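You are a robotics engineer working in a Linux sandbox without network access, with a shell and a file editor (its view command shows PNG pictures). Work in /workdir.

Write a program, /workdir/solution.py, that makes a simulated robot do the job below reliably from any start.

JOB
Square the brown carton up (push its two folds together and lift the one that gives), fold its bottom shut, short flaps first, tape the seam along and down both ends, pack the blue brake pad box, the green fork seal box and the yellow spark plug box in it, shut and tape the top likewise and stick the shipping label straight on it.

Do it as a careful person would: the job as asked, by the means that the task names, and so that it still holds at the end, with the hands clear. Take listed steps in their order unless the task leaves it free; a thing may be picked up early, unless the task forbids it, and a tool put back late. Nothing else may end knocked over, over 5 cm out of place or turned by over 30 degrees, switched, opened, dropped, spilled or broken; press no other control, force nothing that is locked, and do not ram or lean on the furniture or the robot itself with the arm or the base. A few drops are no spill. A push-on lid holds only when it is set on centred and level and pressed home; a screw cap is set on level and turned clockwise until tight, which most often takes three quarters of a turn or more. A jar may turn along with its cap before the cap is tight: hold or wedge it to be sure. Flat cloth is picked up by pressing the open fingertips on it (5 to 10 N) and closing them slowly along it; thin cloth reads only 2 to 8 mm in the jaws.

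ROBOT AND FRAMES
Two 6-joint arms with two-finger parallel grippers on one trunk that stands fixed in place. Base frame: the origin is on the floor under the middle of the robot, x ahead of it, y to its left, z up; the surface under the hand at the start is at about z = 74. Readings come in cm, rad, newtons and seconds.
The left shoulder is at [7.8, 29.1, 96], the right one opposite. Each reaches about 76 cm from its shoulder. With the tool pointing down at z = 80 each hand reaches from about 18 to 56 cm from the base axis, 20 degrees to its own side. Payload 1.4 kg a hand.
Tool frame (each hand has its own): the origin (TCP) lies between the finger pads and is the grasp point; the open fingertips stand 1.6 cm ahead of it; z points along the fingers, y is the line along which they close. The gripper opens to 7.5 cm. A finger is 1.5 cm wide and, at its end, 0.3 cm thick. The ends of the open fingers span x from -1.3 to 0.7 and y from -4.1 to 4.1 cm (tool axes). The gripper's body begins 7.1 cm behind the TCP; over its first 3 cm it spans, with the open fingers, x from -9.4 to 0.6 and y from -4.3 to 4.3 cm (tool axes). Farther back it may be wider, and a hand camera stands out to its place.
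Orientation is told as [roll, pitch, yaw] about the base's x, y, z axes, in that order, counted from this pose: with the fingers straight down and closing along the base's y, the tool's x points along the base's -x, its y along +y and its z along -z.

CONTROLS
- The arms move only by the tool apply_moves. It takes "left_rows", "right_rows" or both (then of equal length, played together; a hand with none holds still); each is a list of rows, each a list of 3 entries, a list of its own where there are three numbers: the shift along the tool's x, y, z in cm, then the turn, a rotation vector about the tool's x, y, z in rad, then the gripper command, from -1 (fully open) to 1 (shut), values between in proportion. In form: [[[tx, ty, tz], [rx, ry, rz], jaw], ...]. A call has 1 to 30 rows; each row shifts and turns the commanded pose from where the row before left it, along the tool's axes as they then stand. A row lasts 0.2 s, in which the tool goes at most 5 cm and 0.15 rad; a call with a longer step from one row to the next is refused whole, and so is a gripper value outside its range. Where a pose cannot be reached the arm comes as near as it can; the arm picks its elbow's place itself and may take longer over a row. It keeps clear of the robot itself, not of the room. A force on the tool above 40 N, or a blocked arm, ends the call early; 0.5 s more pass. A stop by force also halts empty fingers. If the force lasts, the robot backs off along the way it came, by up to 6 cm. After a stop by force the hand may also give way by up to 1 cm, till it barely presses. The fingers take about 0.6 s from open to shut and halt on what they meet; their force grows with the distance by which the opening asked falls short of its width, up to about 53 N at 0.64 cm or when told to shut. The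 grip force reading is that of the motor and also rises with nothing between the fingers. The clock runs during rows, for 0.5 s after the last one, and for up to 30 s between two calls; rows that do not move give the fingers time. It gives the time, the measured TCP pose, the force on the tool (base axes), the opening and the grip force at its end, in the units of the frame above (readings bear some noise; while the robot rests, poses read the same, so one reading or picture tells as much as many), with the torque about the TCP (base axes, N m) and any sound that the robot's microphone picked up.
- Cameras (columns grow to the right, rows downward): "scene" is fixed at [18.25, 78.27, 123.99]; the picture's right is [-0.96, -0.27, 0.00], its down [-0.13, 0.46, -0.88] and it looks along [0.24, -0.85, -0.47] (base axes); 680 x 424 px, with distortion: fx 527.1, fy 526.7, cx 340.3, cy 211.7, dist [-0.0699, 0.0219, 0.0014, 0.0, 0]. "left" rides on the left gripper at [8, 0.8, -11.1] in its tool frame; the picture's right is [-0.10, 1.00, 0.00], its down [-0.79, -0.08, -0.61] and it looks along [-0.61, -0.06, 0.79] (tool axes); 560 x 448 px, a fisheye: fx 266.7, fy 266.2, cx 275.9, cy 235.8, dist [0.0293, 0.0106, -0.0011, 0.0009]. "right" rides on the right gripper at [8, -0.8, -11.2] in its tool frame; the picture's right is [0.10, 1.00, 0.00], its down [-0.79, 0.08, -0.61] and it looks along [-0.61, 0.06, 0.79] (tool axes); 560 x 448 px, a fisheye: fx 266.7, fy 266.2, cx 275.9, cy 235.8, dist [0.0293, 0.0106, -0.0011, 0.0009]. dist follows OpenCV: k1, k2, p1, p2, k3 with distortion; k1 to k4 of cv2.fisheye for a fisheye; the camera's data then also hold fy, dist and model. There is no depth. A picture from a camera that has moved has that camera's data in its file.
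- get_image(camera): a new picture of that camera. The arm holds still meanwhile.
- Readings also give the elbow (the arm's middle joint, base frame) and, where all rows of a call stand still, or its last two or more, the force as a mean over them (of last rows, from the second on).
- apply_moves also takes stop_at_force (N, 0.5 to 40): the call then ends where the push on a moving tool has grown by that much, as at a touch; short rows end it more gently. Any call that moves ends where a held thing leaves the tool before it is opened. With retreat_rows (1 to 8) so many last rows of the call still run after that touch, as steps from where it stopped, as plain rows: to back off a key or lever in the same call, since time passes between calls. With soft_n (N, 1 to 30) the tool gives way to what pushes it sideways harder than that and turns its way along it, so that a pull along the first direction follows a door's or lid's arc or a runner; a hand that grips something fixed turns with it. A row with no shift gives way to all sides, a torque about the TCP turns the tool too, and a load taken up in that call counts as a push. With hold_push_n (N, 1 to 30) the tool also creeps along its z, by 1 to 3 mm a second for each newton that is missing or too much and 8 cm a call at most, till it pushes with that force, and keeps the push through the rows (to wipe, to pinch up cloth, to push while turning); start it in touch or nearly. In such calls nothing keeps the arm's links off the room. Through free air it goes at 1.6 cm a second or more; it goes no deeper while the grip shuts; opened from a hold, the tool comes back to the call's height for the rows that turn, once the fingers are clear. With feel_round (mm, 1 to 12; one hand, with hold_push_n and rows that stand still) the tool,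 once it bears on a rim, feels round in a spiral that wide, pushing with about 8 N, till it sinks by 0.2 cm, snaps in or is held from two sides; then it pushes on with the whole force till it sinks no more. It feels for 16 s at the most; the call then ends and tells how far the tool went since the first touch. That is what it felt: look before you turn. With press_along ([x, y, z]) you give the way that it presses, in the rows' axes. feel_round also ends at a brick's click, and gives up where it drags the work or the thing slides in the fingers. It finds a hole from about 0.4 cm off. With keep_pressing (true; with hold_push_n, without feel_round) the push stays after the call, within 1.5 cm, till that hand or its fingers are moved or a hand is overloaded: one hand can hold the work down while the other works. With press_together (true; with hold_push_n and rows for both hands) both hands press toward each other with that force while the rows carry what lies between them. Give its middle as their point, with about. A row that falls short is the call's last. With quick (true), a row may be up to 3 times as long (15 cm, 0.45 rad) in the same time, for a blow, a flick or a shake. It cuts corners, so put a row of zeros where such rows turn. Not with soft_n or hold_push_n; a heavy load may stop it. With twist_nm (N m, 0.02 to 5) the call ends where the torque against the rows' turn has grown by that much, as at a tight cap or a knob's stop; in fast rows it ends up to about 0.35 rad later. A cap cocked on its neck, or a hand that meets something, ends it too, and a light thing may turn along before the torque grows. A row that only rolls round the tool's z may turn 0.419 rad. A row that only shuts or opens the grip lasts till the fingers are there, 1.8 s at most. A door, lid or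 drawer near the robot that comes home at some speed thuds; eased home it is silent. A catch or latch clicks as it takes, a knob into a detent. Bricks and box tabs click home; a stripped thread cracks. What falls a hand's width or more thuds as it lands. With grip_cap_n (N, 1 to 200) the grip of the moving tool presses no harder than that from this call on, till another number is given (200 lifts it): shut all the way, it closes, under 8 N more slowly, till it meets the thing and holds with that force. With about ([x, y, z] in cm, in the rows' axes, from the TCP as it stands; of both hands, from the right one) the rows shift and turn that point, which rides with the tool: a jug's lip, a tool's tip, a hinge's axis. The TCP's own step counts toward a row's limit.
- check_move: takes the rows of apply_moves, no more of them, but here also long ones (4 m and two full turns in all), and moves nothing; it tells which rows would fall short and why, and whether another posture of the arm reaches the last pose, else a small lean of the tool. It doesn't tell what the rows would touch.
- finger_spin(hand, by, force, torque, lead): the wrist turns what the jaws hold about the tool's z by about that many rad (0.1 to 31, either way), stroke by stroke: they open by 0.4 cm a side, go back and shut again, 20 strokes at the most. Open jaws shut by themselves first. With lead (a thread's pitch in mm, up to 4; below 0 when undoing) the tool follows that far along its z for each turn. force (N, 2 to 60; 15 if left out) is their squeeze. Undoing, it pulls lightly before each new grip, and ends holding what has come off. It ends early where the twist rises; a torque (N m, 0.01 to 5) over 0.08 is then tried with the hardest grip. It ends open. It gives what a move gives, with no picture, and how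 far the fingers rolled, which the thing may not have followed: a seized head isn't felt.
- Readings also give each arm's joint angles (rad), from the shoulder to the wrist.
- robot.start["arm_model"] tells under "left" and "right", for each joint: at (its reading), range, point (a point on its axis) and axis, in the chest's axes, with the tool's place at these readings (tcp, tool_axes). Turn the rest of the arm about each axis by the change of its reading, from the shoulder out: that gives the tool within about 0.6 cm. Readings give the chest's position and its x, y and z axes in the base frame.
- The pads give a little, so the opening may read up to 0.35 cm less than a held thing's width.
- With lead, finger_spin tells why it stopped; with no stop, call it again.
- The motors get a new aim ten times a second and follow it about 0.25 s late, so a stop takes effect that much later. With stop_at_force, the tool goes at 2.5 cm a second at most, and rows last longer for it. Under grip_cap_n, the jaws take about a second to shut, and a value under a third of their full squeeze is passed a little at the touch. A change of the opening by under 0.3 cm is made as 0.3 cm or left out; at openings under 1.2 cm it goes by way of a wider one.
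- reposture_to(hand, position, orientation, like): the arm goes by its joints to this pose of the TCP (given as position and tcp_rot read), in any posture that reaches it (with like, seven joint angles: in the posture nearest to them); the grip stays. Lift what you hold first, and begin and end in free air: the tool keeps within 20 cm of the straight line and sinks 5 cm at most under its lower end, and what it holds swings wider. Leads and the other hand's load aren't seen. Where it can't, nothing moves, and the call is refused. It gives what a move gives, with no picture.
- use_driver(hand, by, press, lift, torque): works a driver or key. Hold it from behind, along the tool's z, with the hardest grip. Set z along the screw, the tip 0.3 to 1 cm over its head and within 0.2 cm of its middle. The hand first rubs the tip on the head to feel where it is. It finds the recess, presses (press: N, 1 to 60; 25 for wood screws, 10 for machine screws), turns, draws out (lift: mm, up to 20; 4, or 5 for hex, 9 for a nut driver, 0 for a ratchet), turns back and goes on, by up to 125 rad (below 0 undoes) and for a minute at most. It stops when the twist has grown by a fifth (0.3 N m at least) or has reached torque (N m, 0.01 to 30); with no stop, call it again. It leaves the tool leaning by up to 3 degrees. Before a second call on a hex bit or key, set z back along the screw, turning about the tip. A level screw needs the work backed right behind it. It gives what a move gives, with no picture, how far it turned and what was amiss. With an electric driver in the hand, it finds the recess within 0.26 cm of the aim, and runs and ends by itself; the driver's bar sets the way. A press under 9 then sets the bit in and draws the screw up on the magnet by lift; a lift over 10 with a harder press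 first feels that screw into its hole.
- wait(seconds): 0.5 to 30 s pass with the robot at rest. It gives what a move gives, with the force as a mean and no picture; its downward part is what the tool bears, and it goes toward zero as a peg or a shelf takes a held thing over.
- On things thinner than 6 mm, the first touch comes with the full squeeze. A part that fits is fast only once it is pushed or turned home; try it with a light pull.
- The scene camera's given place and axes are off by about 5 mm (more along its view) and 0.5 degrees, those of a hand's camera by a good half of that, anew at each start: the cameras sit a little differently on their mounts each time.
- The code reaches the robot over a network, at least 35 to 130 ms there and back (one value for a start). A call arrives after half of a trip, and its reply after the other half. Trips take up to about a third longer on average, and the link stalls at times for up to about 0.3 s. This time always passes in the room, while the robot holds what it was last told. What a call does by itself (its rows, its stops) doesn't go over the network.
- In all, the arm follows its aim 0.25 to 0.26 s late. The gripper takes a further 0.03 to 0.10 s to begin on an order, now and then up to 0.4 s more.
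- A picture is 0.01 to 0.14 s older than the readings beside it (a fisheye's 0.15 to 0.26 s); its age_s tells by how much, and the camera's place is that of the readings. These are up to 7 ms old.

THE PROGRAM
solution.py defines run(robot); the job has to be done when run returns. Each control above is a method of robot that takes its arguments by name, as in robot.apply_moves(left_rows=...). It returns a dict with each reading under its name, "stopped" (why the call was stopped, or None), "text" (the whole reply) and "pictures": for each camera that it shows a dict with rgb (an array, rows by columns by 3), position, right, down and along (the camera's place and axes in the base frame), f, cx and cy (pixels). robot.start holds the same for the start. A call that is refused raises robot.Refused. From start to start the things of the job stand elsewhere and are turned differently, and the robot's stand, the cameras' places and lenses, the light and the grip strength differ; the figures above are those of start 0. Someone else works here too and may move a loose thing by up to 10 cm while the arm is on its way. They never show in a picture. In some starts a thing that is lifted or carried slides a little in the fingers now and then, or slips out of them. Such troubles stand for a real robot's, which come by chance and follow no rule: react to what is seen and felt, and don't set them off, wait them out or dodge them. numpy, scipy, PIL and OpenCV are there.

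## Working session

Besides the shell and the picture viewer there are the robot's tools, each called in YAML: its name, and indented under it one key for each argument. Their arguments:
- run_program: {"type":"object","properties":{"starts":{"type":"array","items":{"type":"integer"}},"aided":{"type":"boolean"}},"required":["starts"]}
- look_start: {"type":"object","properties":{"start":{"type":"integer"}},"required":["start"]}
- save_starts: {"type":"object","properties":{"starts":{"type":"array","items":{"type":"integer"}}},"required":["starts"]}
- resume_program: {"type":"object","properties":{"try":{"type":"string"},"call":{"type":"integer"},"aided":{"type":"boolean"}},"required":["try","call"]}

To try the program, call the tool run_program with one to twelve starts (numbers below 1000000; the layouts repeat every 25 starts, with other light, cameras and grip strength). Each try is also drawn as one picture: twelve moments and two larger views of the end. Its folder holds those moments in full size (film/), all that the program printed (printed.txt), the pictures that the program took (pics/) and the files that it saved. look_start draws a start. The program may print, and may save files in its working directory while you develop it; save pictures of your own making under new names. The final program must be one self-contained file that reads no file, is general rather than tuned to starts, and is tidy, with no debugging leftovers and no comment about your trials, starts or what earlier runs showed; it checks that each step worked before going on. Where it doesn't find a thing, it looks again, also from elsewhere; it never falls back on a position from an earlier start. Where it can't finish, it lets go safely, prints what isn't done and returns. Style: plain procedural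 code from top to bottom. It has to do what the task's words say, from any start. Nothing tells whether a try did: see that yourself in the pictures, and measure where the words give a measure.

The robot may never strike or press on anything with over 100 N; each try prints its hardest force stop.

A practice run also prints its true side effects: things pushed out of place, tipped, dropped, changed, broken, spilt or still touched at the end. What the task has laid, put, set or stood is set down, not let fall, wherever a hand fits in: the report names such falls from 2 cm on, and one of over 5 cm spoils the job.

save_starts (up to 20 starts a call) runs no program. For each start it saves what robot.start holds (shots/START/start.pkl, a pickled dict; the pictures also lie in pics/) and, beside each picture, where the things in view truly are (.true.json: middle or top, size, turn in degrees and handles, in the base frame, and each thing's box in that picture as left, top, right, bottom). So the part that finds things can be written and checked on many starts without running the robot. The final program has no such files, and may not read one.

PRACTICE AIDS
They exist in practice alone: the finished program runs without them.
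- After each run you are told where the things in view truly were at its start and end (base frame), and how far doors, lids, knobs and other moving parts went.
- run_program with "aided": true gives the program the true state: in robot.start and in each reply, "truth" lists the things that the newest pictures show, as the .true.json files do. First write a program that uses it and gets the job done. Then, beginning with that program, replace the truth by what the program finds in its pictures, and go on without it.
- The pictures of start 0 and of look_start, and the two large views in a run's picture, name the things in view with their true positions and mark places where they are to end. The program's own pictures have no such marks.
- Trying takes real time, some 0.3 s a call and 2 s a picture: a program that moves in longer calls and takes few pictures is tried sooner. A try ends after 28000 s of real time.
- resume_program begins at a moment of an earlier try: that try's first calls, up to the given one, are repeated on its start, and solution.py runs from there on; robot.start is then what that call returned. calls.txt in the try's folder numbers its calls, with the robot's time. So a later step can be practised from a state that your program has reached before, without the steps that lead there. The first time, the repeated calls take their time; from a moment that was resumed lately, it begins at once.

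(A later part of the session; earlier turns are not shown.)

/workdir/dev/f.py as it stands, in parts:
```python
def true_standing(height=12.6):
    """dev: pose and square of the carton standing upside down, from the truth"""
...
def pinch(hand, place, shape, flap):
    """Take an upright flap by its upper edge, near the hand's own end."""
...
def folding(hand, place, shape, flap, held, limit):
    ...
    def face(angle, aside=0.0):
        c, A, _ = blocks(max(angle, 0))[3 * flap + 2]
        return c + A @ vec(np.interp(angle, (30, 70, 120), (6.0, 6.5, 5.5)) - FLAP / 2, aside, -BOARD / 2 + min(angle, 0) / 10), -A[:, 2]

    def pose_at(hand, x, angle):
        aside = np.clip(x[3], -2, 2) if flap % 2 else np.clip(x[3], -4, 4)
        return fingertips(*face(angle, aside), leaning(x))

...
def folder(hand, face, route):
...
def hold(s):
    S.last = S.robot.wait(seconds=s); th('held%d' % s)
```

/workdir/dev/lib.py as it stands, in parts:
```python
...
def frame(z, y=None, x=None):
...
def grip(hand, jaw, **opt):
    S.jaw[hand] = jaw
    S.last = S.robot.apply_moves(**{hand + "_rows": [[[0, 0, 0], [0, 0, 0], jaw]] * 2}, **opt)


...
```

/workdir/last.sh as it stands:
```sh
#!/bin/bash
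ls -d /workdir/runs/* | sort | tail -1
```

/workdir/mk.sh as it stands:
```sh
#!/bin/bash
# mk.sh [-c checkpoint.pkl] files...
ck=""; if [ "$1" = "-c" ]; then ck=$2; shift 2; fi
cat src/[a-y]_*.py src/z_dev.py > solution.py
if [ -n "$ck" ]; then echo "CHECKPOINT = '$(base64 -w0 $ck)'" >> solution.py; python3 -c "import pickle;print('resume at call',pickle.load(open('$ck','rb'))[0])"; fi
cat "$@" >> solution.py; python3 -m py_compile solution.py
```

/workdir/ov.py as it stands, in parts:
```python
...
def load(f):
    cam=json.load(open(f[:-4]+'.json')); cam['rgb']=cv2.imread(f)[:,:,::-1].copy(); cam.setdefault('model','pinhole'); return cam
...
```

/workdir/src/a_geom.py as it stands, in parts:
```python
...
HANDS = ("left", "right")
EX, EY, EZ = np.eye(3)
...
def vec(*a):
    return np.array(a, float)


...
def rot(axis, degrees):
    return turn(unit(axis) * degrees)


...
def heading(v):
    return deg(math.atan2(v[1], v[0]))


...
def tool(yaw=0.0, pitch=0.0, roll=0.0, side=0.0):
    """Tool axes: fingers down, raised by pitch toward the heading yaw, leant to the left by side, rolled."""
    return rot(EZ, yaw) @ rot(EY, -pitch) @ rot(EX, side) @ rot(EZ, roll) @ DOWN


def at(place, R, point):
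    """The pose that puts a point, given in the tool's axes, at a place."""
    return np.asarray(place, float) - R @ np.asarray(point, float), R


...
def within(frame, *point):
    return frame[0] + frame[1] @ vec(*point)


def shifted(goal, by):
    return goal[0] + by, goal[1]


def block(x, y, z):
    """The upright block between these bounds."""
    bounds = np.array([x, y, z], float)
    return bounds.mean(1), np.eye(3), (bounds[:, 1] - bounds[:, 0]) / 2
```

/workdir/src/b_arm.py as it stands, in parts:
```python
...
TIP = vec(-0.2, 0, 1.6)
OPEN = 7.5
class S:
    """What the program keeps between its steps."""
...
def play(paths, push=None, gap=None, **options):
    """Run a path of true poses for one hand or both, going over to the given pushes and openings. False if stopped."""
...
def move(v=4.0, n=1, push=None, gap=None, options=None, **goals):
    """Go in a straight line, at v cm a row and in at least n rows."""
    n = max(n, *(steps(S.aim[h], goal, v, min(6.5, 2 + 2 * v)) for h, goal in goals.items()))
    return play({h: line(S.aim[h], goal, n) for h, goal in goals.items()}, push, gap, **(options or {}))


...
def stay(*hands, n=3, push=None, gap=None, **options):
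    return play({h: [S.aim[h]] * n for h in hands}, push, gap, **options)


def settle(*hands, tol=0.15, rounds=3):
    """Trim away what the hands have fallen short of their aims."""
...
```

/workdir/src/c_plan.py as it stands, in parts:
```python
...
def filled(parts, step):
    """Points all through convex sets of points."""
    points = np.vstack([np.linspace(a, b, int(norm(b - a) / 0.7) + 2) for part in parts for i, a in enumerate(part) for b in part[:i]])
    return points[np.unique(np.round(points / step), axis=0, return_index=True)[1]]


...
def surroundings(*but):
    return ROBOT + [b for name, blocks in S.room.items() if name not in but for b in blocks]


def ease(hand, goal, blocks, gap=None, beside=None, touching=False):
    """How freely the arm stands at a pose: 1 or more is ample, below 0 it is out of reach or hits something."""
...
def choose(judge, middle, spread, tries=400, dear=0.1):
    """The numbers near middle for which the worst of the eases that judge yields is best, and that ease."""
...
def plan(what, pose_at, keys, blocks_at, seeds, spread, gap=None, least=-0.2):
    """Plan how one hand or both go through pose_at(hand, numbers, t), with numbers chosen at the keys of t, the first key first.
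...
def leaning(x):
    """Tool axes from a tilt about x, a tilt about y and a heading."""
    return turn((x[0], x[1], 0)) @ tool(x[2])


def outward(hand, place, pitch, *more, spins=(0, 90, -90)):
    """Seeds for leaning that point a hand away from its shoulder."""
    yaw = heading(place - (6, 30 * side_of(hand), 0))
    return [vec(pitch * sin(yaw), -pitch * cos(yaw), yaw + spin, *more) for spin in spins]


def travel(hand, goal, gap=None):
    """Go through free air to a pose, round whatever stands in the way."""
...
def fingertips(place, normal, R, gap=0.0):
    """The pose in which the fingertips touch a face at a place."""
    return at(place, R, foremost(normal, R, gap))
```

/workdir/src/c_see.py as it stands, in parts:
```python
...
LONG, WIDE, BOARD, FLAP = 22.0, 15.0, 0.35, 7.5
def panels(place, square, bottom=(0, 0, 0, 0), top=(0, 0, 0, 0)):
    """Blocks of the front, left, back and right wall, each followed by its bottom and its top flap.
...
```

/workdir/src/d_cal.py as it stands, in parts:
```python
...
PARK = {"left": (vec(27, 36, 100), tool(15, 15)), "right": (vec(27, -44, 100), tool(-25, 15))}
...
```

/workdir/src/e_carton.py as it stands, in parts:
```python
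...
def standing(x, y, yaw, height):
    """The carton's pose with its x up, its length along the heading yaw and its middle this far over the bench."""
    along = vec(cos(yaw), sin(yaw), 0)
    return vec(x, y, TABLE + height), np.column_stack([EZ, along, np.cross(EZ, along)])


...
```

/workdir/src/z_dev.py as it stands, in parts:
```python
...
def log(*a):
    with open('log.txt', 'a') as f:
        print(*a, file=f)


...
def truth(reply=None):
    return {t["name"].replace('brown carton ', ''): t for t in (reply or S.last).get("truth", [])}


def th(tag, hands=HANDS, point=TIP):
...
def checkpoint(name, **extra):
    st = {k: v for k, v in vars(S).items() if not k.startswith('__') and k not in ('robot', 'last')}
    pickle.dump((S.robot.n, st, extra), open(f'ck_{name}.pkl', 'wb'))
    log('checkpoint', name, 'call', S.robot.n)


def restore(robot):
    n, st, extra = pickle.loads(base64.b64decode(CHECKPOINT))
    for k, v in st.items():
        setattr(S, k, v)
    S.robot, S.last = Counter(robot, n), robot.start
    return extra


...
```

resume_program:
  try: "044_start1"
  call: 126
  aided: true

```text
start 1: the program ran to its end; ended at 357 s after 20 calls; force stops 0; side effects: none; picture: runs/046_start1/film.png
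truly, at the start (base frame, cm): brown carton middle [48.0, -12.0, 74.2], turned -90.0 degrees; blue brake pad box middle [46.6, 25.2, 75.8], turned -9.0 degrees; brown carton inside top [43.5, -12.0, 81.8], turned -90.0 degrees; green fork seal box middle [43.9, 10.5, 75.7], turned -10.0 degrees; yellow spark plug box middle [45.8, 17.7, 75.7], turned -8.0 degrees; shipping label middle [59.9, 13.0, 81.5], turned -90.0 degrees; brown carton left bottom flap middle [39.5, -8.5, 74.8], turned to 0.0 degrees (shut 90.0, open 0.0); brown carton front bottom flap middle [39.1, -12.0, 74.2], turned to 0.0 degrees (shut 90.0, open 0.0); brown carton left wall middle [48.0, -8.5, 74.8], turned to 2.0 degrees (shut 90.0, open 0.0); brown carton back bottom flap middle [39.1, -27.0, 75.1], turned to 0.0 degrees (shut 90.0, open 0.0); brown carton right bottom flap middle [39.5, -30.5, 74.4], turned to -0.0 degrees (shut 90.0, open 0.0); brown carton back wall middle [48.0, -27.0, 75.1], turned to 178.0 degrees (shut 90.0, open 0.0); brown carton left top flap middle [56.5, -8.5, 74.8], turned to 0.0 degrees (shut 90.0, open 0.0); brown carton front top flap middle [56.9, -12.0, 74.2], turned to 0.0 degrees (shut 90.0, open 0.0); brown carton right wall middle [48.0, -30.5, 74.4], turned to 2.0 degrees (shut 90.0, open 0.0); brown carton back top flap middle [56.9, -27.0, 75.1], turned to 0.0 degrees (shut 90.0, open 0.0)
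truly, at the end (base frame, cm): brown carton middle [35.4, -18.0, 86.6], turned -67.0 degrees; blue brake pad box middle [46.6, 25.2, 75.8], turned -9.0 degrees; green fork seal box middle [43.9, 10.5, 75.7], turned -10.0 degrees; yellow spark plug box middle [45.8, 17.7, 75.7], turned -8.0 degrees; shipping label middle [59.9, 13.0, 81.5], turned -90.0 degrees; brown carton front bottom flap middle [35.4, -18.0, 95.5], turned to -1.4 degrees (shut 90.0, open 0.0); brown carton right bottom flap middle [45.7, -22.2, 92.3], turned to 74.9 degrees (shut 90.0, open 0.0); brown carton right wall middle [47.0, -25.6, 86.6], turned to 87.5 degrees (shut 90.0, open 0.0); brown carton right top flap middle [47.0, -25.6, 78.2], turned to -0.0 degrees (shut 90.0, open 0.0); brown carton front top flap middle [35.4, -18.0, 77.8], turned to -0.4 degrees (shut 90.0, open 0.0); orange spares tray middle [45.4, 17.8, 74.7], turned -99.0 degrees; brown carton left bottom flap middle [39.6, -8.5, 92.0], turned to 79.3 degrees (shut 90.0, open 0.0); brown carton back bottom flap middle [49.9, -12.6, 95.5], turned to -1.3 degrees (shut 90.0, open 0.0); red tape gun middle [53.4, -53.3, 76.9], turned -21.0 degrees; brown carton back wall middle [49.9, -12.6, 86.6], turned to 92.5 degrees (shut 90.0, open 0.0); brown carton left wall middle [38.4, -5.0, 86.6], turned to 87.5 degrees (shut 90.0, open 0.0)
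truly, parts that move: brown carton left bottom flap turns from 90 (shut) to 0 (open) degrees: 0 at the start, 0 to 131.5 on the way, 79.3 at the end; brown carton front bottom flap turns from 90 (shut) to 0 (open) degrees: 0 at the start, -1.5 to 1.3 on the way, -1.4 at the end; brown carton left wall turns from 90 (shut) to 0 (open) degrees: 2 at the start, 2 to 87.7 on the way, 87.5 at the end; brown carton back bottom flap turns from 90 (shut) to 0 (open) degrees: 0 at the start, -1.6 to 0 on the way, -1.3 at the end; brown carton right bottom flap turns from 90 (shut) to 0 (open) degrees: -0 at the start, -0 to 126 on the way, 74.9 at the end; brown carton back wall turns from 90 (shut) to 0 (open) degrees: 178 at the start, 92.3 to 178 on the way, 92.5 at the end; brown carton left top flap turns from 90 (shut) to 0 (open) degrees: 0 at the start, 0 to 1.3 on the way, 1.2 at the end; brown carton front top flap turns from 90 (shut) to 0 (open) degrees: 0 at the start, -1.5 to 1 on the way, -0.4 at the end
```

```bash
cd /workdir && cat $(./last.sh)/log.txt | cut -c1-230
```

```text
pinch right [-29.31   8.15] -1 0.6598726568314073
pinch  #134 [35.2, -17.8, 86.6] -67.0 90 bb=-1 rb=75 bt=2 ft=-2 lt=1 lw=88 L[27.6 36.4 98.6] e[-0.   0.2  0.1] F[2 1 2] g7.5 R[ 38.5 -26.5  96.7] e[0.2 0.1 0.5] F[-1  0  9] g0.3
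plan fold the flap 0.73 -18:[[-30, -27, 52, 2]] 32:[[-30, -27, 52, 2]] 70:[[-30, -27, 52, 2]] 102:[[-30, -27, 53, 2]] 128:[[-26, -20, 9, 2]]
a40    #138 [35.3, -17.9, 86.6] -67.0 90 bb=-1 lb=30 rb=75 bt=1 ft=-1 lt=1 lw=87 L[37.  -7.7 94.8] e[-0.3  1.4 -1.2] F[-3  8  2] g0.0 R[ 38.5 -26.5  96.7] e[0.2 0.1 0.5] F[ 0 -1  9] g0.3
a90    #139 [35.3, -18.0, 86.6] -67.0 90 bb=-1 lb=83 rb=75 bt=1 ft=-1 lt=1 lw=87 L[ 38.2 -11.3  92.1] e[0.6 1.1 0.4] F[0 5 8] g0.0 R[ 38.5 -26.5  96.7] e[ 0.2 -0.   0.5] F[ 0 -1  9] g0.3
   !! 140  the left forearm leant on something, up to 6 N
a128   #140 [35.3, -18.0, 86.6] -67.0 90 bb=-1 lb=121 rb=75 bt=1 ft=-1 lt=1 lw=87 L[ 37.9 -10.8  89. ] e[-0.  -0.4  0.6] F[-3  1  2] g0.0 R[ 38.5 -26.6  96.7] e[ 0.2 -0.   0.5] F[-2  3 12] g0.3
held30 #141 [35.3, -18.0, 86.6] -67.0 90 bb=-1 lb=132 rb=75 bt=1 ft=-1 lt=1 lw=88 L[ 37.7 -10.3  88.3] e[-0.2  0.1 -0.1] F[-2  0  3] g0.0 R[ 38.5 -26.5  96.7] e[ 0.2 -0.   0.5] F[-1  0 10] g0.3
a50    #142 [35.3, -18.0, 86.6] -67.0 90 bb=-1 lb=80 rb=75 bt=1 ft=-1 lt=1 lw=88 L[ 37.7 -10.   95.4] e[0.1 0.1 0. ] F[ 2 -2  0] g0.0 R[ 38.5 -26.6  96.7] e[ 0.2 -0.   0.5] F[ 0 -2 10] g0.3
end    #146 [35.4, -18.0, 86.6] -67.0 90 bb=-1 fb=-1 lb=79 rb=75 lw=88 L[26.4 36.4 98.1] e[-1.2  0.2 -0.4] F[2 0 0] g7.5 R[ 27.4 -43.6  98.8] e[-0.1  0.6  0.3] F[ 3 -1  1] g7.3
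checkpoint short2 call 146
```

```bash
cd /workdir && cp runs/046_start1/ck_short2.pkl . && cat > dev/e17.py <<'EOF'

def run(robot):
    restore(robot)
    pl = standing(42.45, -15.8, 113, 12.6); shape = (92.5, (0,) * 4, (0, 79, 0, 75))
    S.room['carton'] = panels(pl, *shape)
    out = pinch('left', pl, shape, 0)
    go = folder('right', *folding('right', pl, shape, 2, 0, 92))
    go(-18, 15, 2.5); go(15, 30, 4); go(30, 50, 5); go(50, 70, 5); go(70, 92, 6); hold(8); go(92, 30, 0)
    shape = (91, (0,) * 4, (0, 90, 55, 90)); S.room['carton'] = panels(pl, *shape)
    travel('right', PARK['right'], OPEN)
    stay('left', gap=dict(left=3)); move(left=out)
    travel('left', PARK['left'], OPEN); th('end')
    checkpoint('long1')
EOF
./mk.sh -c ck_short2.pkl dev/f.py dev/e17.py && time python3 dry.py 1; grep -v '^[a-z0-9]* *#' /tmp/dry/log.txt | cut -c1-250
```

```text
resume at call 146
1 dry ok 14 calls 30 s
pinch left [44.35  6.02] -1 1.0
plan fold the flap 1.0 -18:[[14, -23, 1, 0]] 23:[[14, -23, 1, 0]] 51:[[14, -23, 2, 0]] 74:[[14, -23, 2, 0]] 92:[[12, -24, 5, 0]]
checkpoint long1 call 161
real	0m0.820s
user	0m0.953s
sys	0m0.055s
```

resume_program:
  try: "046_start1"
  call: 146
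  aided: true

```text
start 1: the program ran to its end; ended at 407 s after 23 calls; force stops 0; side effects: none; picture: runs/047_start1/film.png
truly, at the start (base frame, cm): brown carton middle [48.0, -12.0, 74.2], turned -90.0 degrees; blue brake pad box middle [46.6, 25.2, 75.8], turned -9.0 degrees; brown carton inside top [43.5, -12.0, 81.8], turned -90.0 degrees; green fork seal box middle [43.9, 10.5, 75.7], turned -10.0 degrees; yellow spark plug box middle [45.8, 17.7, 75.7], turned -8.0 degrees; shipping label middle [59.9, 13.0, 81.5], turned -90.0 degrees; brown carton left bottom flap middle [39.5, -8.5, 74.8], turned to 0.0 degrees (shut 90.0, open 0.0); brown carton front bottom flap middle [39.1, -12.0, 74.2], turned to 0.0 degrees (shut 90.0, open 0.0); brown carton left wall middle [48.0, -8.5, 74.8], turned to 2.0 degrees (shut 90.0, open 0.0); brown carton back bottom flap middle [39.1, -27.0, 75.1], turned to 0.0 degrees (shut 90.0, open 0.0); brown carton right bottom flap middle [39.5, -30.5, 74.4], turned to -0.0 degrees (shut 90.0, open 0.0); brown carton back wall middle [48.0, -27.0, 75.1], turned to 178.0 degrees (shut 90.0, open 0.0); brown carton left top flap middle [56.5, -8.5, 74.8], turned to 0.0 degrees (shut 90.0, open 0.0); brown carton front top flap middle [56.9, -12.0, 74.2], turned to 0.0 degrees (shut 90.0, open 0.0); brown carton right wall middle [48.0, -30.5, 74.4], turned to 2.0 degrees (shut 90.0, open 0.0); brown carton back top flap middle [56.9, -27.0, 75.1], turned to 0.0 degrees (shut 90.0, open 0.0)
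truly, at the end (base frame, cm): brown carton middle [36.7, -17.9, 86.6], turned -67.0 degrees; blue brake pad box middle [46.6, 25.2, 75.8], turned -9.0 degrees; brown carton inside top [43.7, -15.0, 91.1], turned -67.0 degrees; green fork seal box middle [43.9, 10.5, 75.7], turned -10.0 degrees; yellow spark plug box middle [45.8, 17.7, 75.7], turned -8.0 degrees; brown carton front bottom flap middle [36.9, -17.8, 95.5], turned to 4.3 degrees (shut 90.0, open 0.0); brown carton right bottom flap middle [46.6, -21.9, 92.3], turned to 74.8 degrees (shut 90.0, open 0.0); brown carton right wall middle [48.0, -25.3, 86.6], turned to 90.2 degrees (shut 90.0, open 0.0); brown carton front top flap middle [36.7, -17.9, 77.8], turned to -0.1 degrees (shut 90.0, open 0.0); brown carton right top flap middle [48.0, -25.3, 78.2], turned to -0.0 degrees (shut 90.0, open 0.0); orange spares tray middle [45.4, 17.8, 74.7], turned -99.0 degrees; brown carton left bottom flap middle [40.9, -8.1, 92.0], turned to 79.3 degrees (shut 90.0, open 0.0); red tape gun middle [53.4, -53.3, 76.9], turned -21.0 degrees; brown carton back bottom flap middle [50.8, -11.9, 95.5], turned to -0.2 degrees (shut 90.0, open 0.0); brown carton back wall middle [50.8, -11.9, 86.6], turned to 89.8 degrees (shut 90.0, open 0.0); brown carton left wall middle [39.5, -4.6, 86.6], turned to 90.2 degrees (shut 90.0, open 0.0)
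truly, parts that move: brown carton left bottom flap turns from 90 (shut) to 0 (open) degrees: 0 at the start, 0 to 131.5 on the way, 79.3 at the end; brown carton front bottom flap turns from 90 (shut) to 0 (open) degrees: 0 at the start, -1.5 to 15.9 on the way, 4.3 at the end; brown carton left wall turns from 90 (shut) to 0 (open) degrees: 2 at the start, 2 to 91.4 on the way, 90.2 at the end; brown carton back bottom flap turns from 90 (shut) to 0 (open) degrees: 0 at the start, -1.5 to 6.6 on the way, -0.2 at the end; brown carton right bottom flap turns from 90 (shut) to 0 (open) degrees: -0 at the start, -0 to 77.2 on the way, 74.8 at the end; brown carton back wall turns from 90 (shut) to 0 (open) degrees: 178 at the start, 88.6 to 178 on the way, 89.8 at the end; brown carton left top flap turns from 90 (shut) to 0 (open) degrees: 0 at the start, 0 to 1.3 on the way, 1.2 at the end; brown carton front top flap turns from 90 (shut) to 0 (open) degrees: 0 at the start, -7.8 to 0 on the way, -0.1 at the end
```

```bash
cd /workdir && cat $(./last.sh)/log.txt | cut -c1-230
```

```text
pinch left [44.35  6.02] -1 1.0
pinch  #154 [35.3, -18.0, 86.6] -67.0 90 fb=-1 lb=79 rb=75 bt=1 lt=1 lw=87 L[47.8 -8.8 96.8] e[ 0.  -0.1  0.1] F[ 3 -2  0] g0.3 R[ 27.4 -43.5  98.7] e[-0.2  0.7  0.2] F[ 2 -1  0] g7.3
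plan fold the flap 1.0 -18:[[14, -23, 1, 0]] 23:[[14, -23, 1, 0]] 51:[[14, -23, 2, 0]] 74:[[14, -23, 2, 0]] 92:[[12, -24, 5, 0]]
a15    #159 [36.3, -17.8, 86.7] -66.0 90 bb=1 fb=7 lb=80 rb=75 bt=1 lt=1 lw=88 L[48.4 -8.2 96.8] e[0.6 0.5 0.1] F[4 0 0] g0.3 R[ 36.3 -18.5  97.3] e[ 0.3 -0.1  0.1] F[-5 -3  0] g0.0
a30    #160 [37.4, -17.7, 86.7] -65.0 90 bb=3 fb=11 lb=80 rb=75 bt=1 lt=1 lw=89 L[48.9 -7.8 96.8] e[1.1 1.  0.1] F[4 1 0] g0.3 R[ 37.4 -18.   96.5] e[ 0.1 -0.2 -0.2] F[-6 -3  0] g0.0
a50    #161 [38.7, -17.3, 86.7] -63.0 90 bb=4 fb=13 lb=80 rb=75 bt=2 ft=-1 lt=1 lw=89 L[49.7 -7.1 96.8] e[1.9 1.7 0.1] F[ 5  1 -1] g0.3 R[ 38.6 -17.4  95.5] e[-0.4 -0.4 -0. ] F[-8 -4  4] g0.0
a70    #162 [40.4, -16.7, 86.6] -60.0 90 bb=6 fb=13 lb=80 rb=75 bt=2 ft=-8 lt=1 lw=89 L[50.6 -6.1 96.8] e[2.8 2.6 0.1] F[7 1 0] g0.3 R[ 40.3 -16.6  95.4] e[-1.  -0.3  1.2] F[-8 -4 11] g0.0
a92    #163 [40.8, -16.4, 86.6] -60.0 90 bb=6 fb=14 lb=80 rb=76 bt=2 ft=-5 lt=1 lw=89 L[50.9 -5.8 96.7] e[3.1 2.9 0. ] F[7 3 1] g0.3 R[ 40.  -17.1  92.9] e[-1.6 -0.9  0.9] F[-7 -5 17] g0.0
held8  #164 [40.8, -16.4, 86.6] -60.0 90 bb=7 fb=16 lb=82 rb=77 bt=2 ft=-6 lt=1 lw=89 L[50.9 -5.8 96.7] e[3.1 3.  0. ] F[6 3 0] g0.3 R[ 40.3 -17.   92.7] e[-1.3 -0.8  0.7] F[-6 -4 13] g0.0
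a30    #165 [37.2, -17.9, 87.3] -65.0 92 bb=4 fb=6 lb=80 rb=75 lt=1 lw=89 L[48.8 -7.8 96.9] e[1.1 0.9 0.2] F[2 0 0] g0.3 R[ 36.4 -17.8  96.4] e[-0.8 -0.1 -0.3] F[1 0 0] g0.0
end    #169 [36.7, -17.9, 86.6] -67.0 90 fb=4 lb=79 rb=75 lw=90 L[26.5 36.2 98.1] e[-1.1  0.1 -0.4] F[2 0 1] g7.5 R[ 27.4 -43.8  98.8] e[-0.2  0.5  0.3] F[ 0  0 -2] g7.5
checkpoint long1 call 169
```

```bash
cd /workdir && python3 - <<'EOF'
s=open('dev/f.py').read()
s=s.replace("np.clip(x[3], -2, 2) if flap % 2","np.clip(x[3], -0.5, 0.5) if flap % 2").replace("(30, 70, 120), (6.0, 6.5, 5.5)","(30, 70, 120, 150), (6.0, 6.5, 5.5, 5.0)")
open('dev/f.py','w').write(s)
EOF
cat > dev/e18.py <<'EOF'

def run(robot):
    restore(robot)
    pl = standing(42.45, -15.8, 113, 12.6); shape = (92.5, (0,) * 4, (0, 79, 0, 75))
    S.room['carton'] = panels(pl, *shape)
    out = pinch('left', pl, shape, 2)
    go = folder('right', *folding('right', pl, shape, 3, 2, 168))
    go(-18, 70, 0); go(70, 120, 3); go(120, 140, 3); go(140, 155, 3); go(155, 168, 4); hold(8); go(168, 50, 0)
    shape = (91, (0,) * 4, (0, 79, 0, 90)); S.room['carton'] = panels(pl, *shape)
    travel('right', PARK['right'], OPEN)
    stay('left', gap=dict(left=3)); move(left=out)
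    travel('left', PARK['left'], OPEN); th('end')
    checkpoint('short3')
EOF
./mk.sh -c ck_short2.pkl dev/f.py dev/e18.py && time python3 dry.py 1; grep -v '^[a-z0-9]* *#' /tmp/dry/log.txt | cut -c1-250
```

```text
resume at call 146
1 dry ok 15 calls 44 s
pinch left [31.73  6.02] -1 1.0
plan fold the flap 1.0 -18:[[17, -10, 105, 3]] 42:[[18, -3, 113, 3]] 92:[[19, 1, 116, 3]] 134:[[7, -1, 114, 3]] 168:[[-2, -3, 113, 3]]
checkpoint short3 call 162
real	0m1.955s
user	0m2.076s
sys	0m0.060s
```

resume_program:
  try: "046_start1"
  call: 146
  aided: true

```text
start 1: the program ran to its end; ended at 422 s after 23 calls; force stops 0; side effects: none; picture: runs/048_start1/film.png
truly, at the start (base frame, cm): brown carton middle [48.0, -12.0, 74.2], turned -90.0 degrees; blue brake pad box middle [46.6, 25.2, 75.8], turned -9.0 degrees; brown carton inside top [43.5, -12.0, 81.8], turned -90.0 degrees; green fork seal box middle [43.9, 10.5, 75.7], turned -10.0 degrees; yellow spark plug box middle [45.8, 17.7, 75.7], turned -8.0 degrees; shipping label middle [59.9, 13.0, 81.5], turned -90.0 degrees; brown carton left bottom flap middle [39.5, -8.5, 74.8], turned to 0.0 degrees (shut 90.0, open 0.0); brown carton front bottom flap middle [39.1, -12.0, 74.2], turned to 0.0 degrees (shut 90.0, open 0.0); brown carton left wall middle [48.0, -8.5, 74.8], turned to 2.0 degrees (shut 90.0, open 0.0); brown carton back bottom flap middle [39.1, -27.0, 75.1], turned to 0.0 degrees (shut 90.0, open 0.0); brown carton right bottom flap middle [39.5, -30.5, 74.4], turned to -0.0 degrees (shut 90.0, open 0.0); brown carton back wall middle [48.0, -27.0, 75.1], turned to 178.0 degrees (shut 90.0, open 0.0); brown carton left top flap middle [56.5, -8.5, 74.8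], turned to 0.0 degrees (shut 90.0, open 0.0); brown carton front top flap middle [56.9, -12.0, 74.2], turned to 0.0 degrees (shut 90.0, open 0.0); brown carton right wall middle [48.0, -30.5, 74.4], turned to 2.0 degrees (shut 90.0, open 0.0); brown carton back top flap middle [56.9, -27.0, 75.1], turned to 0.0 degrees (shut 90.0, open 0.0)
truly, at the end (base frame, cm): brown carton middle [35.2, -16.4, 86.6], turned -74.0 degrees; blue brake pad box middle [46.6, 25.2, 75.8], turned -9.0 degrees; green fork seal box middle [43.9, 10.5, 75.7], turned -10.0 degrees; yellow spark plug box middle [45.8, 17.7, 75.7], turned -8.0 degrees; shipping label middle [59.9, 13.0, 81.5], turned -90.0 degrees; brown carton front bottom flap middle [35.3, -16.4, 95.5], turned to 0.1 degrees (shut 90.0, open 0.0); brown carton right wall middle [45.8, -25.3, 86.6], turned to 87.4 degrees (shut 90.0, open 0.0); brown carton right bottom flap middle [44.9, -21.7, 90.7], turned to 98.8 degrees (shut 90.0, open 0.0); brown carton right top flap middle [45.8, -25.3, 78.2], turned to -0.0 degrees (shut 90.0, open 0.0); brown carton front top flap middle [35.2, -16.4, 77.8], turned to -0.3 degrees (shut 90.0, open 0.0); orange spares tray middle [45.4, 17.8, 74.7], turned -99.0 degrees; brown carton back bottom flap middle [50.3, -12.7, 95.5], turned to -1.2 degrees (shut 90.0, open 0.0); red tape gun middle [53.4, -53.3, 76.9], turned -21.0 degrees; brown carton left bottom flap middle [40.5, -7.5, 92.0], turned to 79.2 degrees (shut 90.0, open 0.0); brown carton back wall middle [50.2, -12.8, 86.6], turned to 92.6 degrees (shut 90.0, open 0.0); brown carton left wall middle [39.6, -3.8, 86.6], turned to 87.4 degrees (shut 90.0, open 0.0)
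truly, parts that move: brown carton left bottom flap turns from 90 (shut) to 0 (open) degrees: 0 at the start, 0 to 79.3 on the way, 79.2 at the end; brown carton front bottom flap turns from 90 (shut) to 0 (open) degrees: 0 at the start, -1.4 to 0.1 on the way, 0.1 at the end; brown carton left wall turns from 90 (shut) to 0 (open) degrees: 2 at the start, 2 to 87.5 on the way, 87.4 at the end; brown carton back bottom flap turns from 90 (shut) to 0 (open) degrees: 0 at the start, -1.3 to 0 on the way, -1.2 at the end; brown carton right bottom flap turns from 90 (shut) to 0 (open) degrees: -0 at the start, -0 to 157.4 on the way, 98.8 at the end; brown carton back wall turns from 90 (shut) to 0 (open) degrees: 178 at the start, 92.5 to 178 on the way, 92.6 at the end; brown carton left top flap turns from 90 (shut) to 0 (open) degrees: 0 at the start, 0 to 1.2 on the way, 1.1 at the end; brown carton front top flap turns from 90 (shut) to 0 (open) degrees: 0 at the start, -0.4 to 0 on the way, -0.3 at the end
```

```bash
cd /workdir && cat $(./last.sh)/log.txt | cut -c1-230
```

```text
pinch left [31.73  6.02] -1 1.0
pinch  #154 [35.5, -18.0, 86.7] -67.0 90 bb=-1 lb=79 rb=75 bt=1 lt=1 lw=87 L[ 33.5 -14.1  97. ] e[ 0.2 -0.2  0.6] F[1 0 0] g0.3 R[ 27.4 -43.5  98.7] e[-0.2  0.7  0.2] F[ 0 -1  2] g7.3
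plan fold the flap 1.0 -18:[[17, -10, 105, 3]] 42:[[18, -3, 113, 3]] 92:[[19, 1, 116, 3]] 134:[[7, -1, 114, 3]] 168:[[-2, -3, 113, 3]]
a70    #158 [35.3, -17.9, 86.7] -67.0 90 bb=-1 lb=79 rb=75 bt=1 lt=1 lw=87 L[ 33.3 -14.1  97.1] e[-0.  -0.2  0.6] F[ 0 -1  0] g0.3 R[ 45.2 -19.8  93.8] e[-0.1  0.6  0.2] F[0 0 2] g0.0
a120   #159 [35.3, -17.9, 86.7] -67.0 90 bb=-1 lb=79 rb=118 bt=1 lt=1 lw=87 L[ 33.3 -14.   97.1] e[ 0.  -0.2  0.6] F[ 0 -1  0] g0.3 R[ 45.1 -19.9  88.7] e[-0.2  0.7 -0.1] F[0 2 2] g0.0
a140   #160 [35.3, -18.0, 86.8] -67.0 91 bb=-1 fb=-1 lb=79 rb=134 bt=1 lt=1 lw=87 L[ 33.4 -14.1  97.1] e[ 0.  -0.2  0.7] F[ 0 -1  0] g0.3 R[ 45.7 -21.3  87.5] e[-0.1  0.6  0. ] F[-1  2  3] g0.0
a155   #161 [35.2, -18.0, 86.8] -68.0 91 bb=-1 fb=-1 lb=79 rb=146 bt=1 lt=1 lw=87 L[ 33.3 -14.1  97.1] e[ 0.  -0.2  0.7] F[ 0 -1  1] g0.3 R[ 46.2 -22.4  87.1] e[0.  0.6 0.2] F[0 3 2] g0.0
a168   #162 [35.0, -18.4, 86.9] -69.0 91 bb=-1 fb=-1 lb=79 rb=157 bt=1 lt=1 lw=87 L[ 33.3 -14.3  97.2] e[ 0.  -0.4  0.8] F[ 0 -2 -2] g0.3 R[ 46.8 -23.6  86.8] e[0.2 0.5 0.4] F[-1  2  2] g0.0
held8  #163 [34.9, -18.6, 87.0] -69.0 91 bb=-1 fb=-1 lb=79 rb=157 lt=1 lw=87 L[ 33.3 -14.5  97.3] e[-0.  -0.6  0.9] F[ 2 -3 -1] g0.3 R[ 46.8 -23.9  86.7] e[0.3 0.2 0.3] F[-1  2  2] g0.0
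a50    #164 [34.8, -18.3, 86.9] -68.0 91 bb=-1 fb=-1 lb=79 rb=111 lt=1 lw=87 L[ 33.2 -14.2  97.2] e[-0.2 -0.4  0.8] F[ 1 -1 -1] g0.3 R[ 46.  -21.9  95.1] e[ 0.   0.3 -0.1] F[ 0  0 -2] g0.0
end    #169 [35.2, -16.4, 86.6] -74.0 90 bb=-1 lb=79 rb=99 lw=87 L[26.5 36.3 98.3] e[-1.1  0.2 -0.3] F[1 0 2] g7.3 R[ 27.6 -43.6  98.8] e[0.  0.7 0.3] F[-2  0 -2] g7.3
checkpoint short3 call 169
```

```bash
cd /workdir && cp runs/048_start1/ck_short3.pkl . && cat > dev/g.py <<'EOF'

GUN = [block((-15.7, -5.1), (0.6, 11.1), (-2.9, 2.9)), block((-6, 1.2), (-1.2, 3.5), (-2.9, 2.9)), block((-29.4, -15), (1.9, 4.5), (-1.6, 1.6))]
NEAR_GRIP, WORK_GRIP = (vec(-19.5, 3.2, 0), tool(0, 20)), (vec(-19.5, 3.2, 0), tool(180, -20))

def carried(frame, blocks):
    return [(within(frame, *c), frame[1] @ A, s) for c, A, s in blocks]

def corners(b):
    return b[0] + (np.array(list(itertools.product((-1, 1), repeat=3))) * b[2]) @ b[1].T

def gripping(gun, grip):
    return within(gun, *grip[0]), gun[1] @ grip[1]

def intool(grip, *a):
    return grip[1].T @ (vec(*a) - grip[0])

def rep(tag, hands=HANDS):
    th(tag, hands, intool(WORK_GRIP, 0, 0, 0))
    for k, t in truth().items():
        if ('tape' in k or 'strip' in k) and 'gun' not in k: log('     ', {a: b for a, b in t.items() if a not in ('box', 'handles')})

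def take_gun(gun, grip):
    S.room['gun'] = carried(gun, GUN)
    travel('right', gripping(shifted(gun, 6 * EZ), grip), OPEN); settle('right')
    move(v=1, right=gripping(gun, grip)); settle('right')
    stay('right', n=5, gap=dict(right=0), grip_cap_n=200); stay('right')
    del S.room['gun']
    S.held['right'] = (filled([corners(b) for b in GUN], 2.0) - grip[0]) @ grip[1]
    S.load['right'] = (4.5, intool(grip, -13, 4.5, 0)); S.push['right'] = (np.zeros(3), intool(grip, 0, 0, 0))
    move(v=1, right=gripping(shifted(gun, 4 * EZ), grip)); th('gun', ['right'])

def put_gun(gun, grip):
    move(v=2, right=gripping(shifted(gun, 3 * EZ), grip)); settle('right')
    move(v=0.5, right=gripping(gun, grip), push=dict(right=-4.5 * EZ))
    S.load['right'], S.push['right'], S.held['right'] = (0.0, TIP), (np.zeros(3), TIP), np.zeros((0, 3))
    stay('right', n=5, gap=dict(right=OPEN))
    move(v=2, right=gripping(shifted(gun, 6 * EZ), grip))
    S.room['gun'] = carried(gun, GUN)

def gun_at(x, y, yaw):
    G = rot(EZ, yaw)
    return vec(x, y, 76.9) - G @ NEAR_GRIP[0], G
EOF
cat > dev/e19.py <<'EOF'

def fold_long(place, shape, flaps, seconds=6, force=4.0):
    square, lower, upper = shape

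    def blocks(angle):
        return panels(place, square, lower, [angle if k in flaps.values() else a for k, a in enumerate(upper)])

    def face(hand, angle, aside=0.0):
        c, A, _ = blocks(max(angle, 0))[3 * flaps[hand] + 2]
        return c + A @ vec(np.interp(angle, (20, 70), (6, 4.5)) - FLAP / 2, aside, -BOARD / 2 + min(angle, 0) / 10), -A[:, 2]

    def pose_at(hand, x, angle):
        return fingertips(*face(hand, angle, np.clip(x[3], -2, 2) * np.clip(angle / 30, 0.3, 3)), leaning(x))

    fixed = surroundings("carton")
    route = plan("fold the flaps", pose_at, (0, 30, 60, 90, -15), lambda a: fixed + blocks(max(a, 0)),
                 {h: outward(h, place[0], 35, 0) for h in HANDS}, (20, 20, 35, 2), 0)
    for hand in HANDS:
        travel(hand, route(hand, -15), 0)
        S.push[hand] = (np.zeros(3), TIP)
    settle(*HANDS); th('ready')
    stops = (-15, 15, 40, 65, 90)
    for a, b in zip(stops, stops[1:]):
        play({h: [route(h, t) for t in np.linspace(a, b, 8)[1:]] for h in HANDS},
             {h: -force * min(1, b / 30) * face(h, b)[1] for h in HANDS}); th('a%d' % b)
    hold(seconds)
    play({h: [route(h, t) for t in np.linspace(90, 30, 12)[1:]] for h in HANDS}, {h: np.zeros(3) for h in HANDS}); th('free')


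def run(robot):
    restore(robot)
    G = rot(EZ, -22); gun = (vec(53.3, -53.6, 76.9) - G @ vec(-14.07, 5.03, 0), G)
    pl = standing(42.5, -15.1, 106, 12.6); shape = (92.5, (0,) * 4, (0, 79, 0, 99))
    S.room['carton'] = panels(pl, *shape)
    take_gun(gun, NEAR_GRIP)
    put_gun(gun_at(40, -62, 30), NEAR_GRIP)
    out = pinch('right', pl, shape, 0)
    go = folder('left', *folding('left', pl, shape, 1, 0, 158))
    go(-18, 70, 0); go(70, 120, 3); go(120, 158, 3.5); hold(8); go(158, 50, 0)
    shape = (92, (0,) * 4, (0, 92, 0, 99)); S.room['carton'] = panels(pl, *shape)
    travel('left', PARK['left'], OPEN)
    stay('right', gap=dict(right=3)); move(right=out)
    travel('right', PARK['right'], OPEN); th('end')
    checkpoint('short4')
    if S.robot.start['time'] > 1:
        pl, sq = true_standing(); S.room['carton'] = panels(pl, sq, *shape[1:])
    fold_long(pl, shape, dict(left=0, right=2))
    shape = (90, (0,) * 4, (55, 92, 55, 92)); S.room['carton'] = panels(pl, *shape)
    for h in HANDS: travel(h, PARK[h], OPEN)
    th('end')
    checkpoint('long')
EOF
./mk.sh -c ck_short3.pkl dev/f.py dev/g.py dev/e19.py && time python3 dry.py 1; grep -v '^[a-z0-9]* *#' /tmp/dry/log.txt | cut -c1-250
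```

```text
resume at call 169
REACH right ((array([0.11, 1.  , 0.23, 1.87, 1.89, 1.45]), np.float64(-0.33356107772234234)), (array([ 53.63, -26.11, 101.7 ]), array([[-0.26,  0.96,  0.09],
       [ 0.91,  0.28, -0.32],
       [-0.33,  0.  , -0.94]])))
1 FAIL Trouble("a place is out of the right hand's reach") [(1131, "out = pinch('right', pl, shape, 0)"), (1013, 'travel(hand, pose_at(x, way, 4), 3.0)'), (288, 'raise Trouble(f"a place is out of the {hand} hand\'s reach")')]
pinch right [19.27 13.32] 1 -4.635610777223423
REACH right ((array([0.11, 1.  , 0.23, 1.87, 1.89, 1.45]), np.float64(-0.33356107772234234)), (array([ 53.63, -26.11, 101.7 ]), array([[-0.26,  0.96,  0.09],
       [ 0.91,  0.28, -0.32],
       [-0.33,  0.  , -0.94]])))
real	0m0.530s
user	0m0.654s
sys	0m0.044s
```

```bash
cd /workdir && sed -i "s/pinch('right', pl, shape, 0)/pinch('right', pl, shape, 2)/; s/folding('left', pl, shape, 1, 0, 158)/folding('left', pl, shape, 1, 2, 158)/" dev/e19.py && ./mk.sh -c ck_short3.pkl dev/f.py dev/g.py dev/e19.py && time python3 dry.py 1; grep -v '^[a-z0-9]* *#' /tmp/dry/log.txt | cut -c1-350
```

```text
resume at call 169
1 dry ok 35 calls 100 s
pinch right [-11.27   8.93] -1 0.1973282940577799
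plan fold the flap 0.48 -18:[[-54, -13, -80, -1]] 40:[[-54, -13, -80, -1]] 87:[[-54, -13, -80, -1]] 126:[[-17, -9, -78, -1]] 158:[[-12, -6, -76, -1]]
checkpoint short4 call 193
plan fold the flaps 0.39 -15:[[-22, -34, -120, -3], [20, -33, 109, 0]] 0:[[-24, -30, -149, -2], [13, -33, 114, 0]] 30:[[-30, -13, -150, 0], [12, -37, 112, 1]] 60:[[-41, -3, -145, 0], [10, -42, 106, 2]] 90:[[-41, -4, -145, 0], [11, -43, 106, 2]]
checkpoint long call 206
real	0m13.581s
user	0m13.758s
sys	0m0.016s
```

```bash
cd /workdir && cat >> dev/f.py <<'EOF'


def crimp(hand, place, shape, flap, seconds=6):
    square, lower, upper = shape
    c, A, s = panels(place, *shape)[3 * flap]
    hinge, inward = c + s[0] * EZ, A[:, 2]
    left = np.sign(inward[1])
    stages = [(4.8, 4.0, 6.0, upper[flap]), (4.8, 0, 6.0, 90), (4.8, -3.1, 6.0, 123), (3.3, -3.1, 3.8, 135), (1.85, -3.1, 2.1, 152)]

    def pose_at(x, k):
        far, high, gap, _ = stages[k]
        R = tool(heading(left * inward) - 90, x[0], 0, left * x[1])
        return at(hinge + far * inward + high * EZ + x[2] * A[:, 1], R, TIP + left * gap / 2 * EY)

    fixed = surroundings("carton")
    def judge(x):
        yield (22 - x[1]) / 5
        yield (5.5 - abs(x[2]))
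        for k in (4, 2, 0):
            yield ease(hand, pose_at(x, k), fixed + panels(place, square, lower, [stages[k][3] if i == flap else a for i, a in enumerate(upper)]), stages[k][2], touching=True)
    x, e = choose(judge, (5, 12, 0), (10, 6, 3))
    log('crimp', hand, flap, x, e)
    travel(hand, pose_at(x, 0), 6.0); settle(hand)
    S.push[hand] = (np.zeros(3), TIP)
    for k in range(1, 5):
        move(v=0.6, n=4, gap={hand: stages[k][2]}, push={hand: -2.3 * EZ}, **{hand: pose_at(x, k)}); th('k%d' % k, [hand])
    hold(seconds)
    move(n=5, gap={hand: 6.0}, push={hand: 0 * EZ}, **{hand: pose_at(x, 2)})
    move(v=1, **{hand: pose_at(x, 0)}); th('free', [hand])
EOF
python3 - <<'EOF'
s=open('/workdir/dev/e19.py').read()
a=s.index("    out = pinch('right'"); b=s.index("    checkpoint('short4')")
s=s[:a]+"""    crimp('right', pl, shape, 1)
    shape = (92, (0,) * 4, (0, 92, 0, 99)); S.room['carton'] = panels(pl, *shape)
"""+s[b:]
s=s.replace("dict(left=0, right=2))","dict(left=0, right=2))")
open('/workdir/dev/e19.py','w').write(s)
EOF
./mk.sh -c ck_short3.pkl dev/f.py dev/g.py dev/e19.py && time python3 dry.py 1; grep -v '^[a-z0-9]* *#' /tmp/dry/log.txt | cut -c1-350
```

```text
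resume at call 169
1 FAIL Trouble('the right hand finds no free way') [(1165, 'fold_long(pl, shape, dict(left=0, right=2))'), (1142, 'travel(hand, route(hand, -15), 0)'), (510, 'raise Trouble(f"the {hand} hand finds no free way")')]
crimp right 1 [10.17  7.38  3.1 ] 0.9316571885035582
checkpoint short4 call 187
plan fold the flaps 0.39 -15:[[-22, -34, -120, -3], [20, -33, 109, 0]] 0:[[-24, -30, -149, -2], [13, -33, 114, 0]] 30:[[-30, -13, -150, 0], [12, -37, 112, 1]] 60:[[-41, -3, -145, 0], [10, -42, 106, 2]] 90:[[-41, -4, -145, 0], [11, -43, 106, 2]]
real	0m15.182s
user	0m15.303s
sys	0m0.044s
```

```bash
cd /workdir && sed -i "s/^    checkpoint('short4')/    travel('right', PARK['right'], OPEN); checkpoint('short4')/" dev/e19.py && ./mk.sh -c ck_short3.pkl dev/f.py dev/g.py dev/e19.py && time python3 dry.py 1; grep -v '^[a-z0-9]* *#' /tmp/dry/log.txt | cut -c1-150
```

```text
resume at call 169
1 dry ok 30 calls 79 s
crimp right 1 [10.17  7.38  3.1 ] 0.9316571885035582
checkpoint short4 call 188
plan fold the flaps 0.39 -15:[[-22, -34, -120, -3], [20, -33, 109, 0]] 0:[[-24, -30, -149, -2], [13, -33, 114, 0]] 30:[[-30, -13, -150, 0], [12, -37, 
checkpoint long call 201
real	0m9.978s
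user	0m10.157s
sys	0m0.024s
```

resume_program:
  try: "048_start1"
  call: 169
  aided: true

```text
start 1: the program ran to its end; ended at 534 s after 45 calls; force stops 0; side effects: none; picture: runs/049_start1/film.png
truly, at the start (base frame, cm): brown carton middle [48.0, -12.0, 74.2], turned -90.0 degrees; blue brake pad box middle [46.6, 25.2, 75.8], turned -9.0 degrees; brown carton inside top [43.5, -12.0, 81.8], turned -90.0 degrees; green fork seal box middle [43.9, 10.5, 75.7], turned -10.0 degrees; yellow spark plug box middle [45.8, 17.7, 75.7], turned -8.0 degrees; shipping label middle [59.9, 13.0, 81.5], turned -90.0 degrees; brown carton left bottom flap middle [39.5, -8.5, 74.8], turned to 0.0 degrees (shut 90.0, open 0.0); brown carton front bottom flap middle [39.1, -12.0, 74.2], turned to 0.0 degrees (shut 90.0, open 0.0); brown carton left wall middle [48.0, -8.5, 74.8], turned to 2.0 degrees (shut 90.0, open 0.0); brown carton back bottom flap middle [39.1, -27.0, 75.1], turned to 0.0 degrees (shut 90.0, open 0.0); brown carton right bottom flap middle [39.5, -30.5, 74.4], turned to -0.0 degrees (shut 90.0, open 0.0); brown carton back wall middle [48.0, -27.0, 75.1], turned to 178.0 degrees (shut 90.0, open 0.0); brown carton left top flap middle [56.5, -8.5, 74.8], turned to 0.0 degrees (shut 90.0, open 0.0); brown carton front top flap middle [56.9, -12.0, 74.2], turned to 0.0 degrees (shut 90.0, open 0.0); brown carton right wall middle [48.0, -30.5, 74.4], turned to 2.0 degrees (shut 90.0, open 0.0); brown carton back top flap middle [56.9, -27.0, 75.1], turned to 0.0 degrees (shut 90.0, open 0.0)
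truly, at the end (base frame, cm): brown carton middle [38.8, -14.8, 86.6], turned -68.0 degrees; blue brake pad box middle [46.6, 25.2, 75.8], turned -9.0 degrees; brown carton inside top [45.9, -11.9, 91.1], turned -68.0 degrees; green fork seal box middle [43.9, 10.5, 75.7], turned -10.0 degrees; yellow spark plug box middle [45.8, 17.7, 75.7], turned -8.0 degrees; shipping label middle [59.9, 13.0, 81.5], turned -90.0 degrees; brown carton front bottom flap middle [38.8, -14.8, 95.5], turned to 1.4 degrees (shut 90.0, open 0.0); red tape gun middle [43.5, -56.9, 76.9], turned 30.0 degrees; brown carton right wall middle [50.2, -22.5, 86.6], turned to 87.7 degrees (shut 90.0, open 0.0); brown carton right bottom flap middle [48.9, -18.9, 91.0], turned to 95.0 degrees (shut 90.0, open 0.0); orange spares tray middle [45.4, 17.8, 74.7], turned -99.0 degrees; brown carton right top flap middle [50.2, -22.5, 78.2], turned to -0.0 degrees (shut 90.0, open 0.0); brown carton front top flap middle [38.8, -14.8, 77.8], turned to 0.5 degrees (shut 90.0, open 0.0); brown carton back bottom flap middle [50.9, -10.5, 94.6], turned to 41.2 degrees (shut 90.0, open 0.0); brown carton left bottom flap middle [43.1, -5.4, 91.2], turned to 91.3 degrees (shut 90.0, open 0.0); brown carton left wall middle [41.7, -1.8, 86.6], turned to 87.7 degrees (shut 90.0, open 0.0)
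truly, parts that move: brown carton left bottom flap turns from 90 (shut) to 0 (open) degrees: 0 at the start, 0 to 151.9 on the way, 91.3 at the end; brown carton front bottom flap turns from 90 (shut) to 0 (open) degrees: 0 at the start, -1.4 to 7.8 on the way, 1.4 at the end; brown carton left wall turns from 90 (shut) to 0 (open) degrees: 2 at the start, 2 to 89.1 on the way, 87.7 at the end; brown carton back bottom flap turns from 90 (shut) to 0 (open) degrees: 0 at the start, -1.3 to 72.4 on the way, 41.2 at the end; brown carton right bottom flap turns from 90 (shut) to 0 (open) degrees: -0 at the start, -0 to 157.4 on the way, 95 at the end; brown carton back wall turns from 90 (shut) to 0 (open) degrees: 178 at the start, 90.9 to 178 on the way, 92.3 at the end; brown carton left top flap turns from 90 (shut) to 0 (open) degrees: 0 at the start, 0 to 1.2 on the way, 1.1 at the end; brown carton front top flap turns from 90 (shut) to 0 (open) degrees: 0 at the start, -8.7 to 0.5 on the way, 0.5 at the end
```

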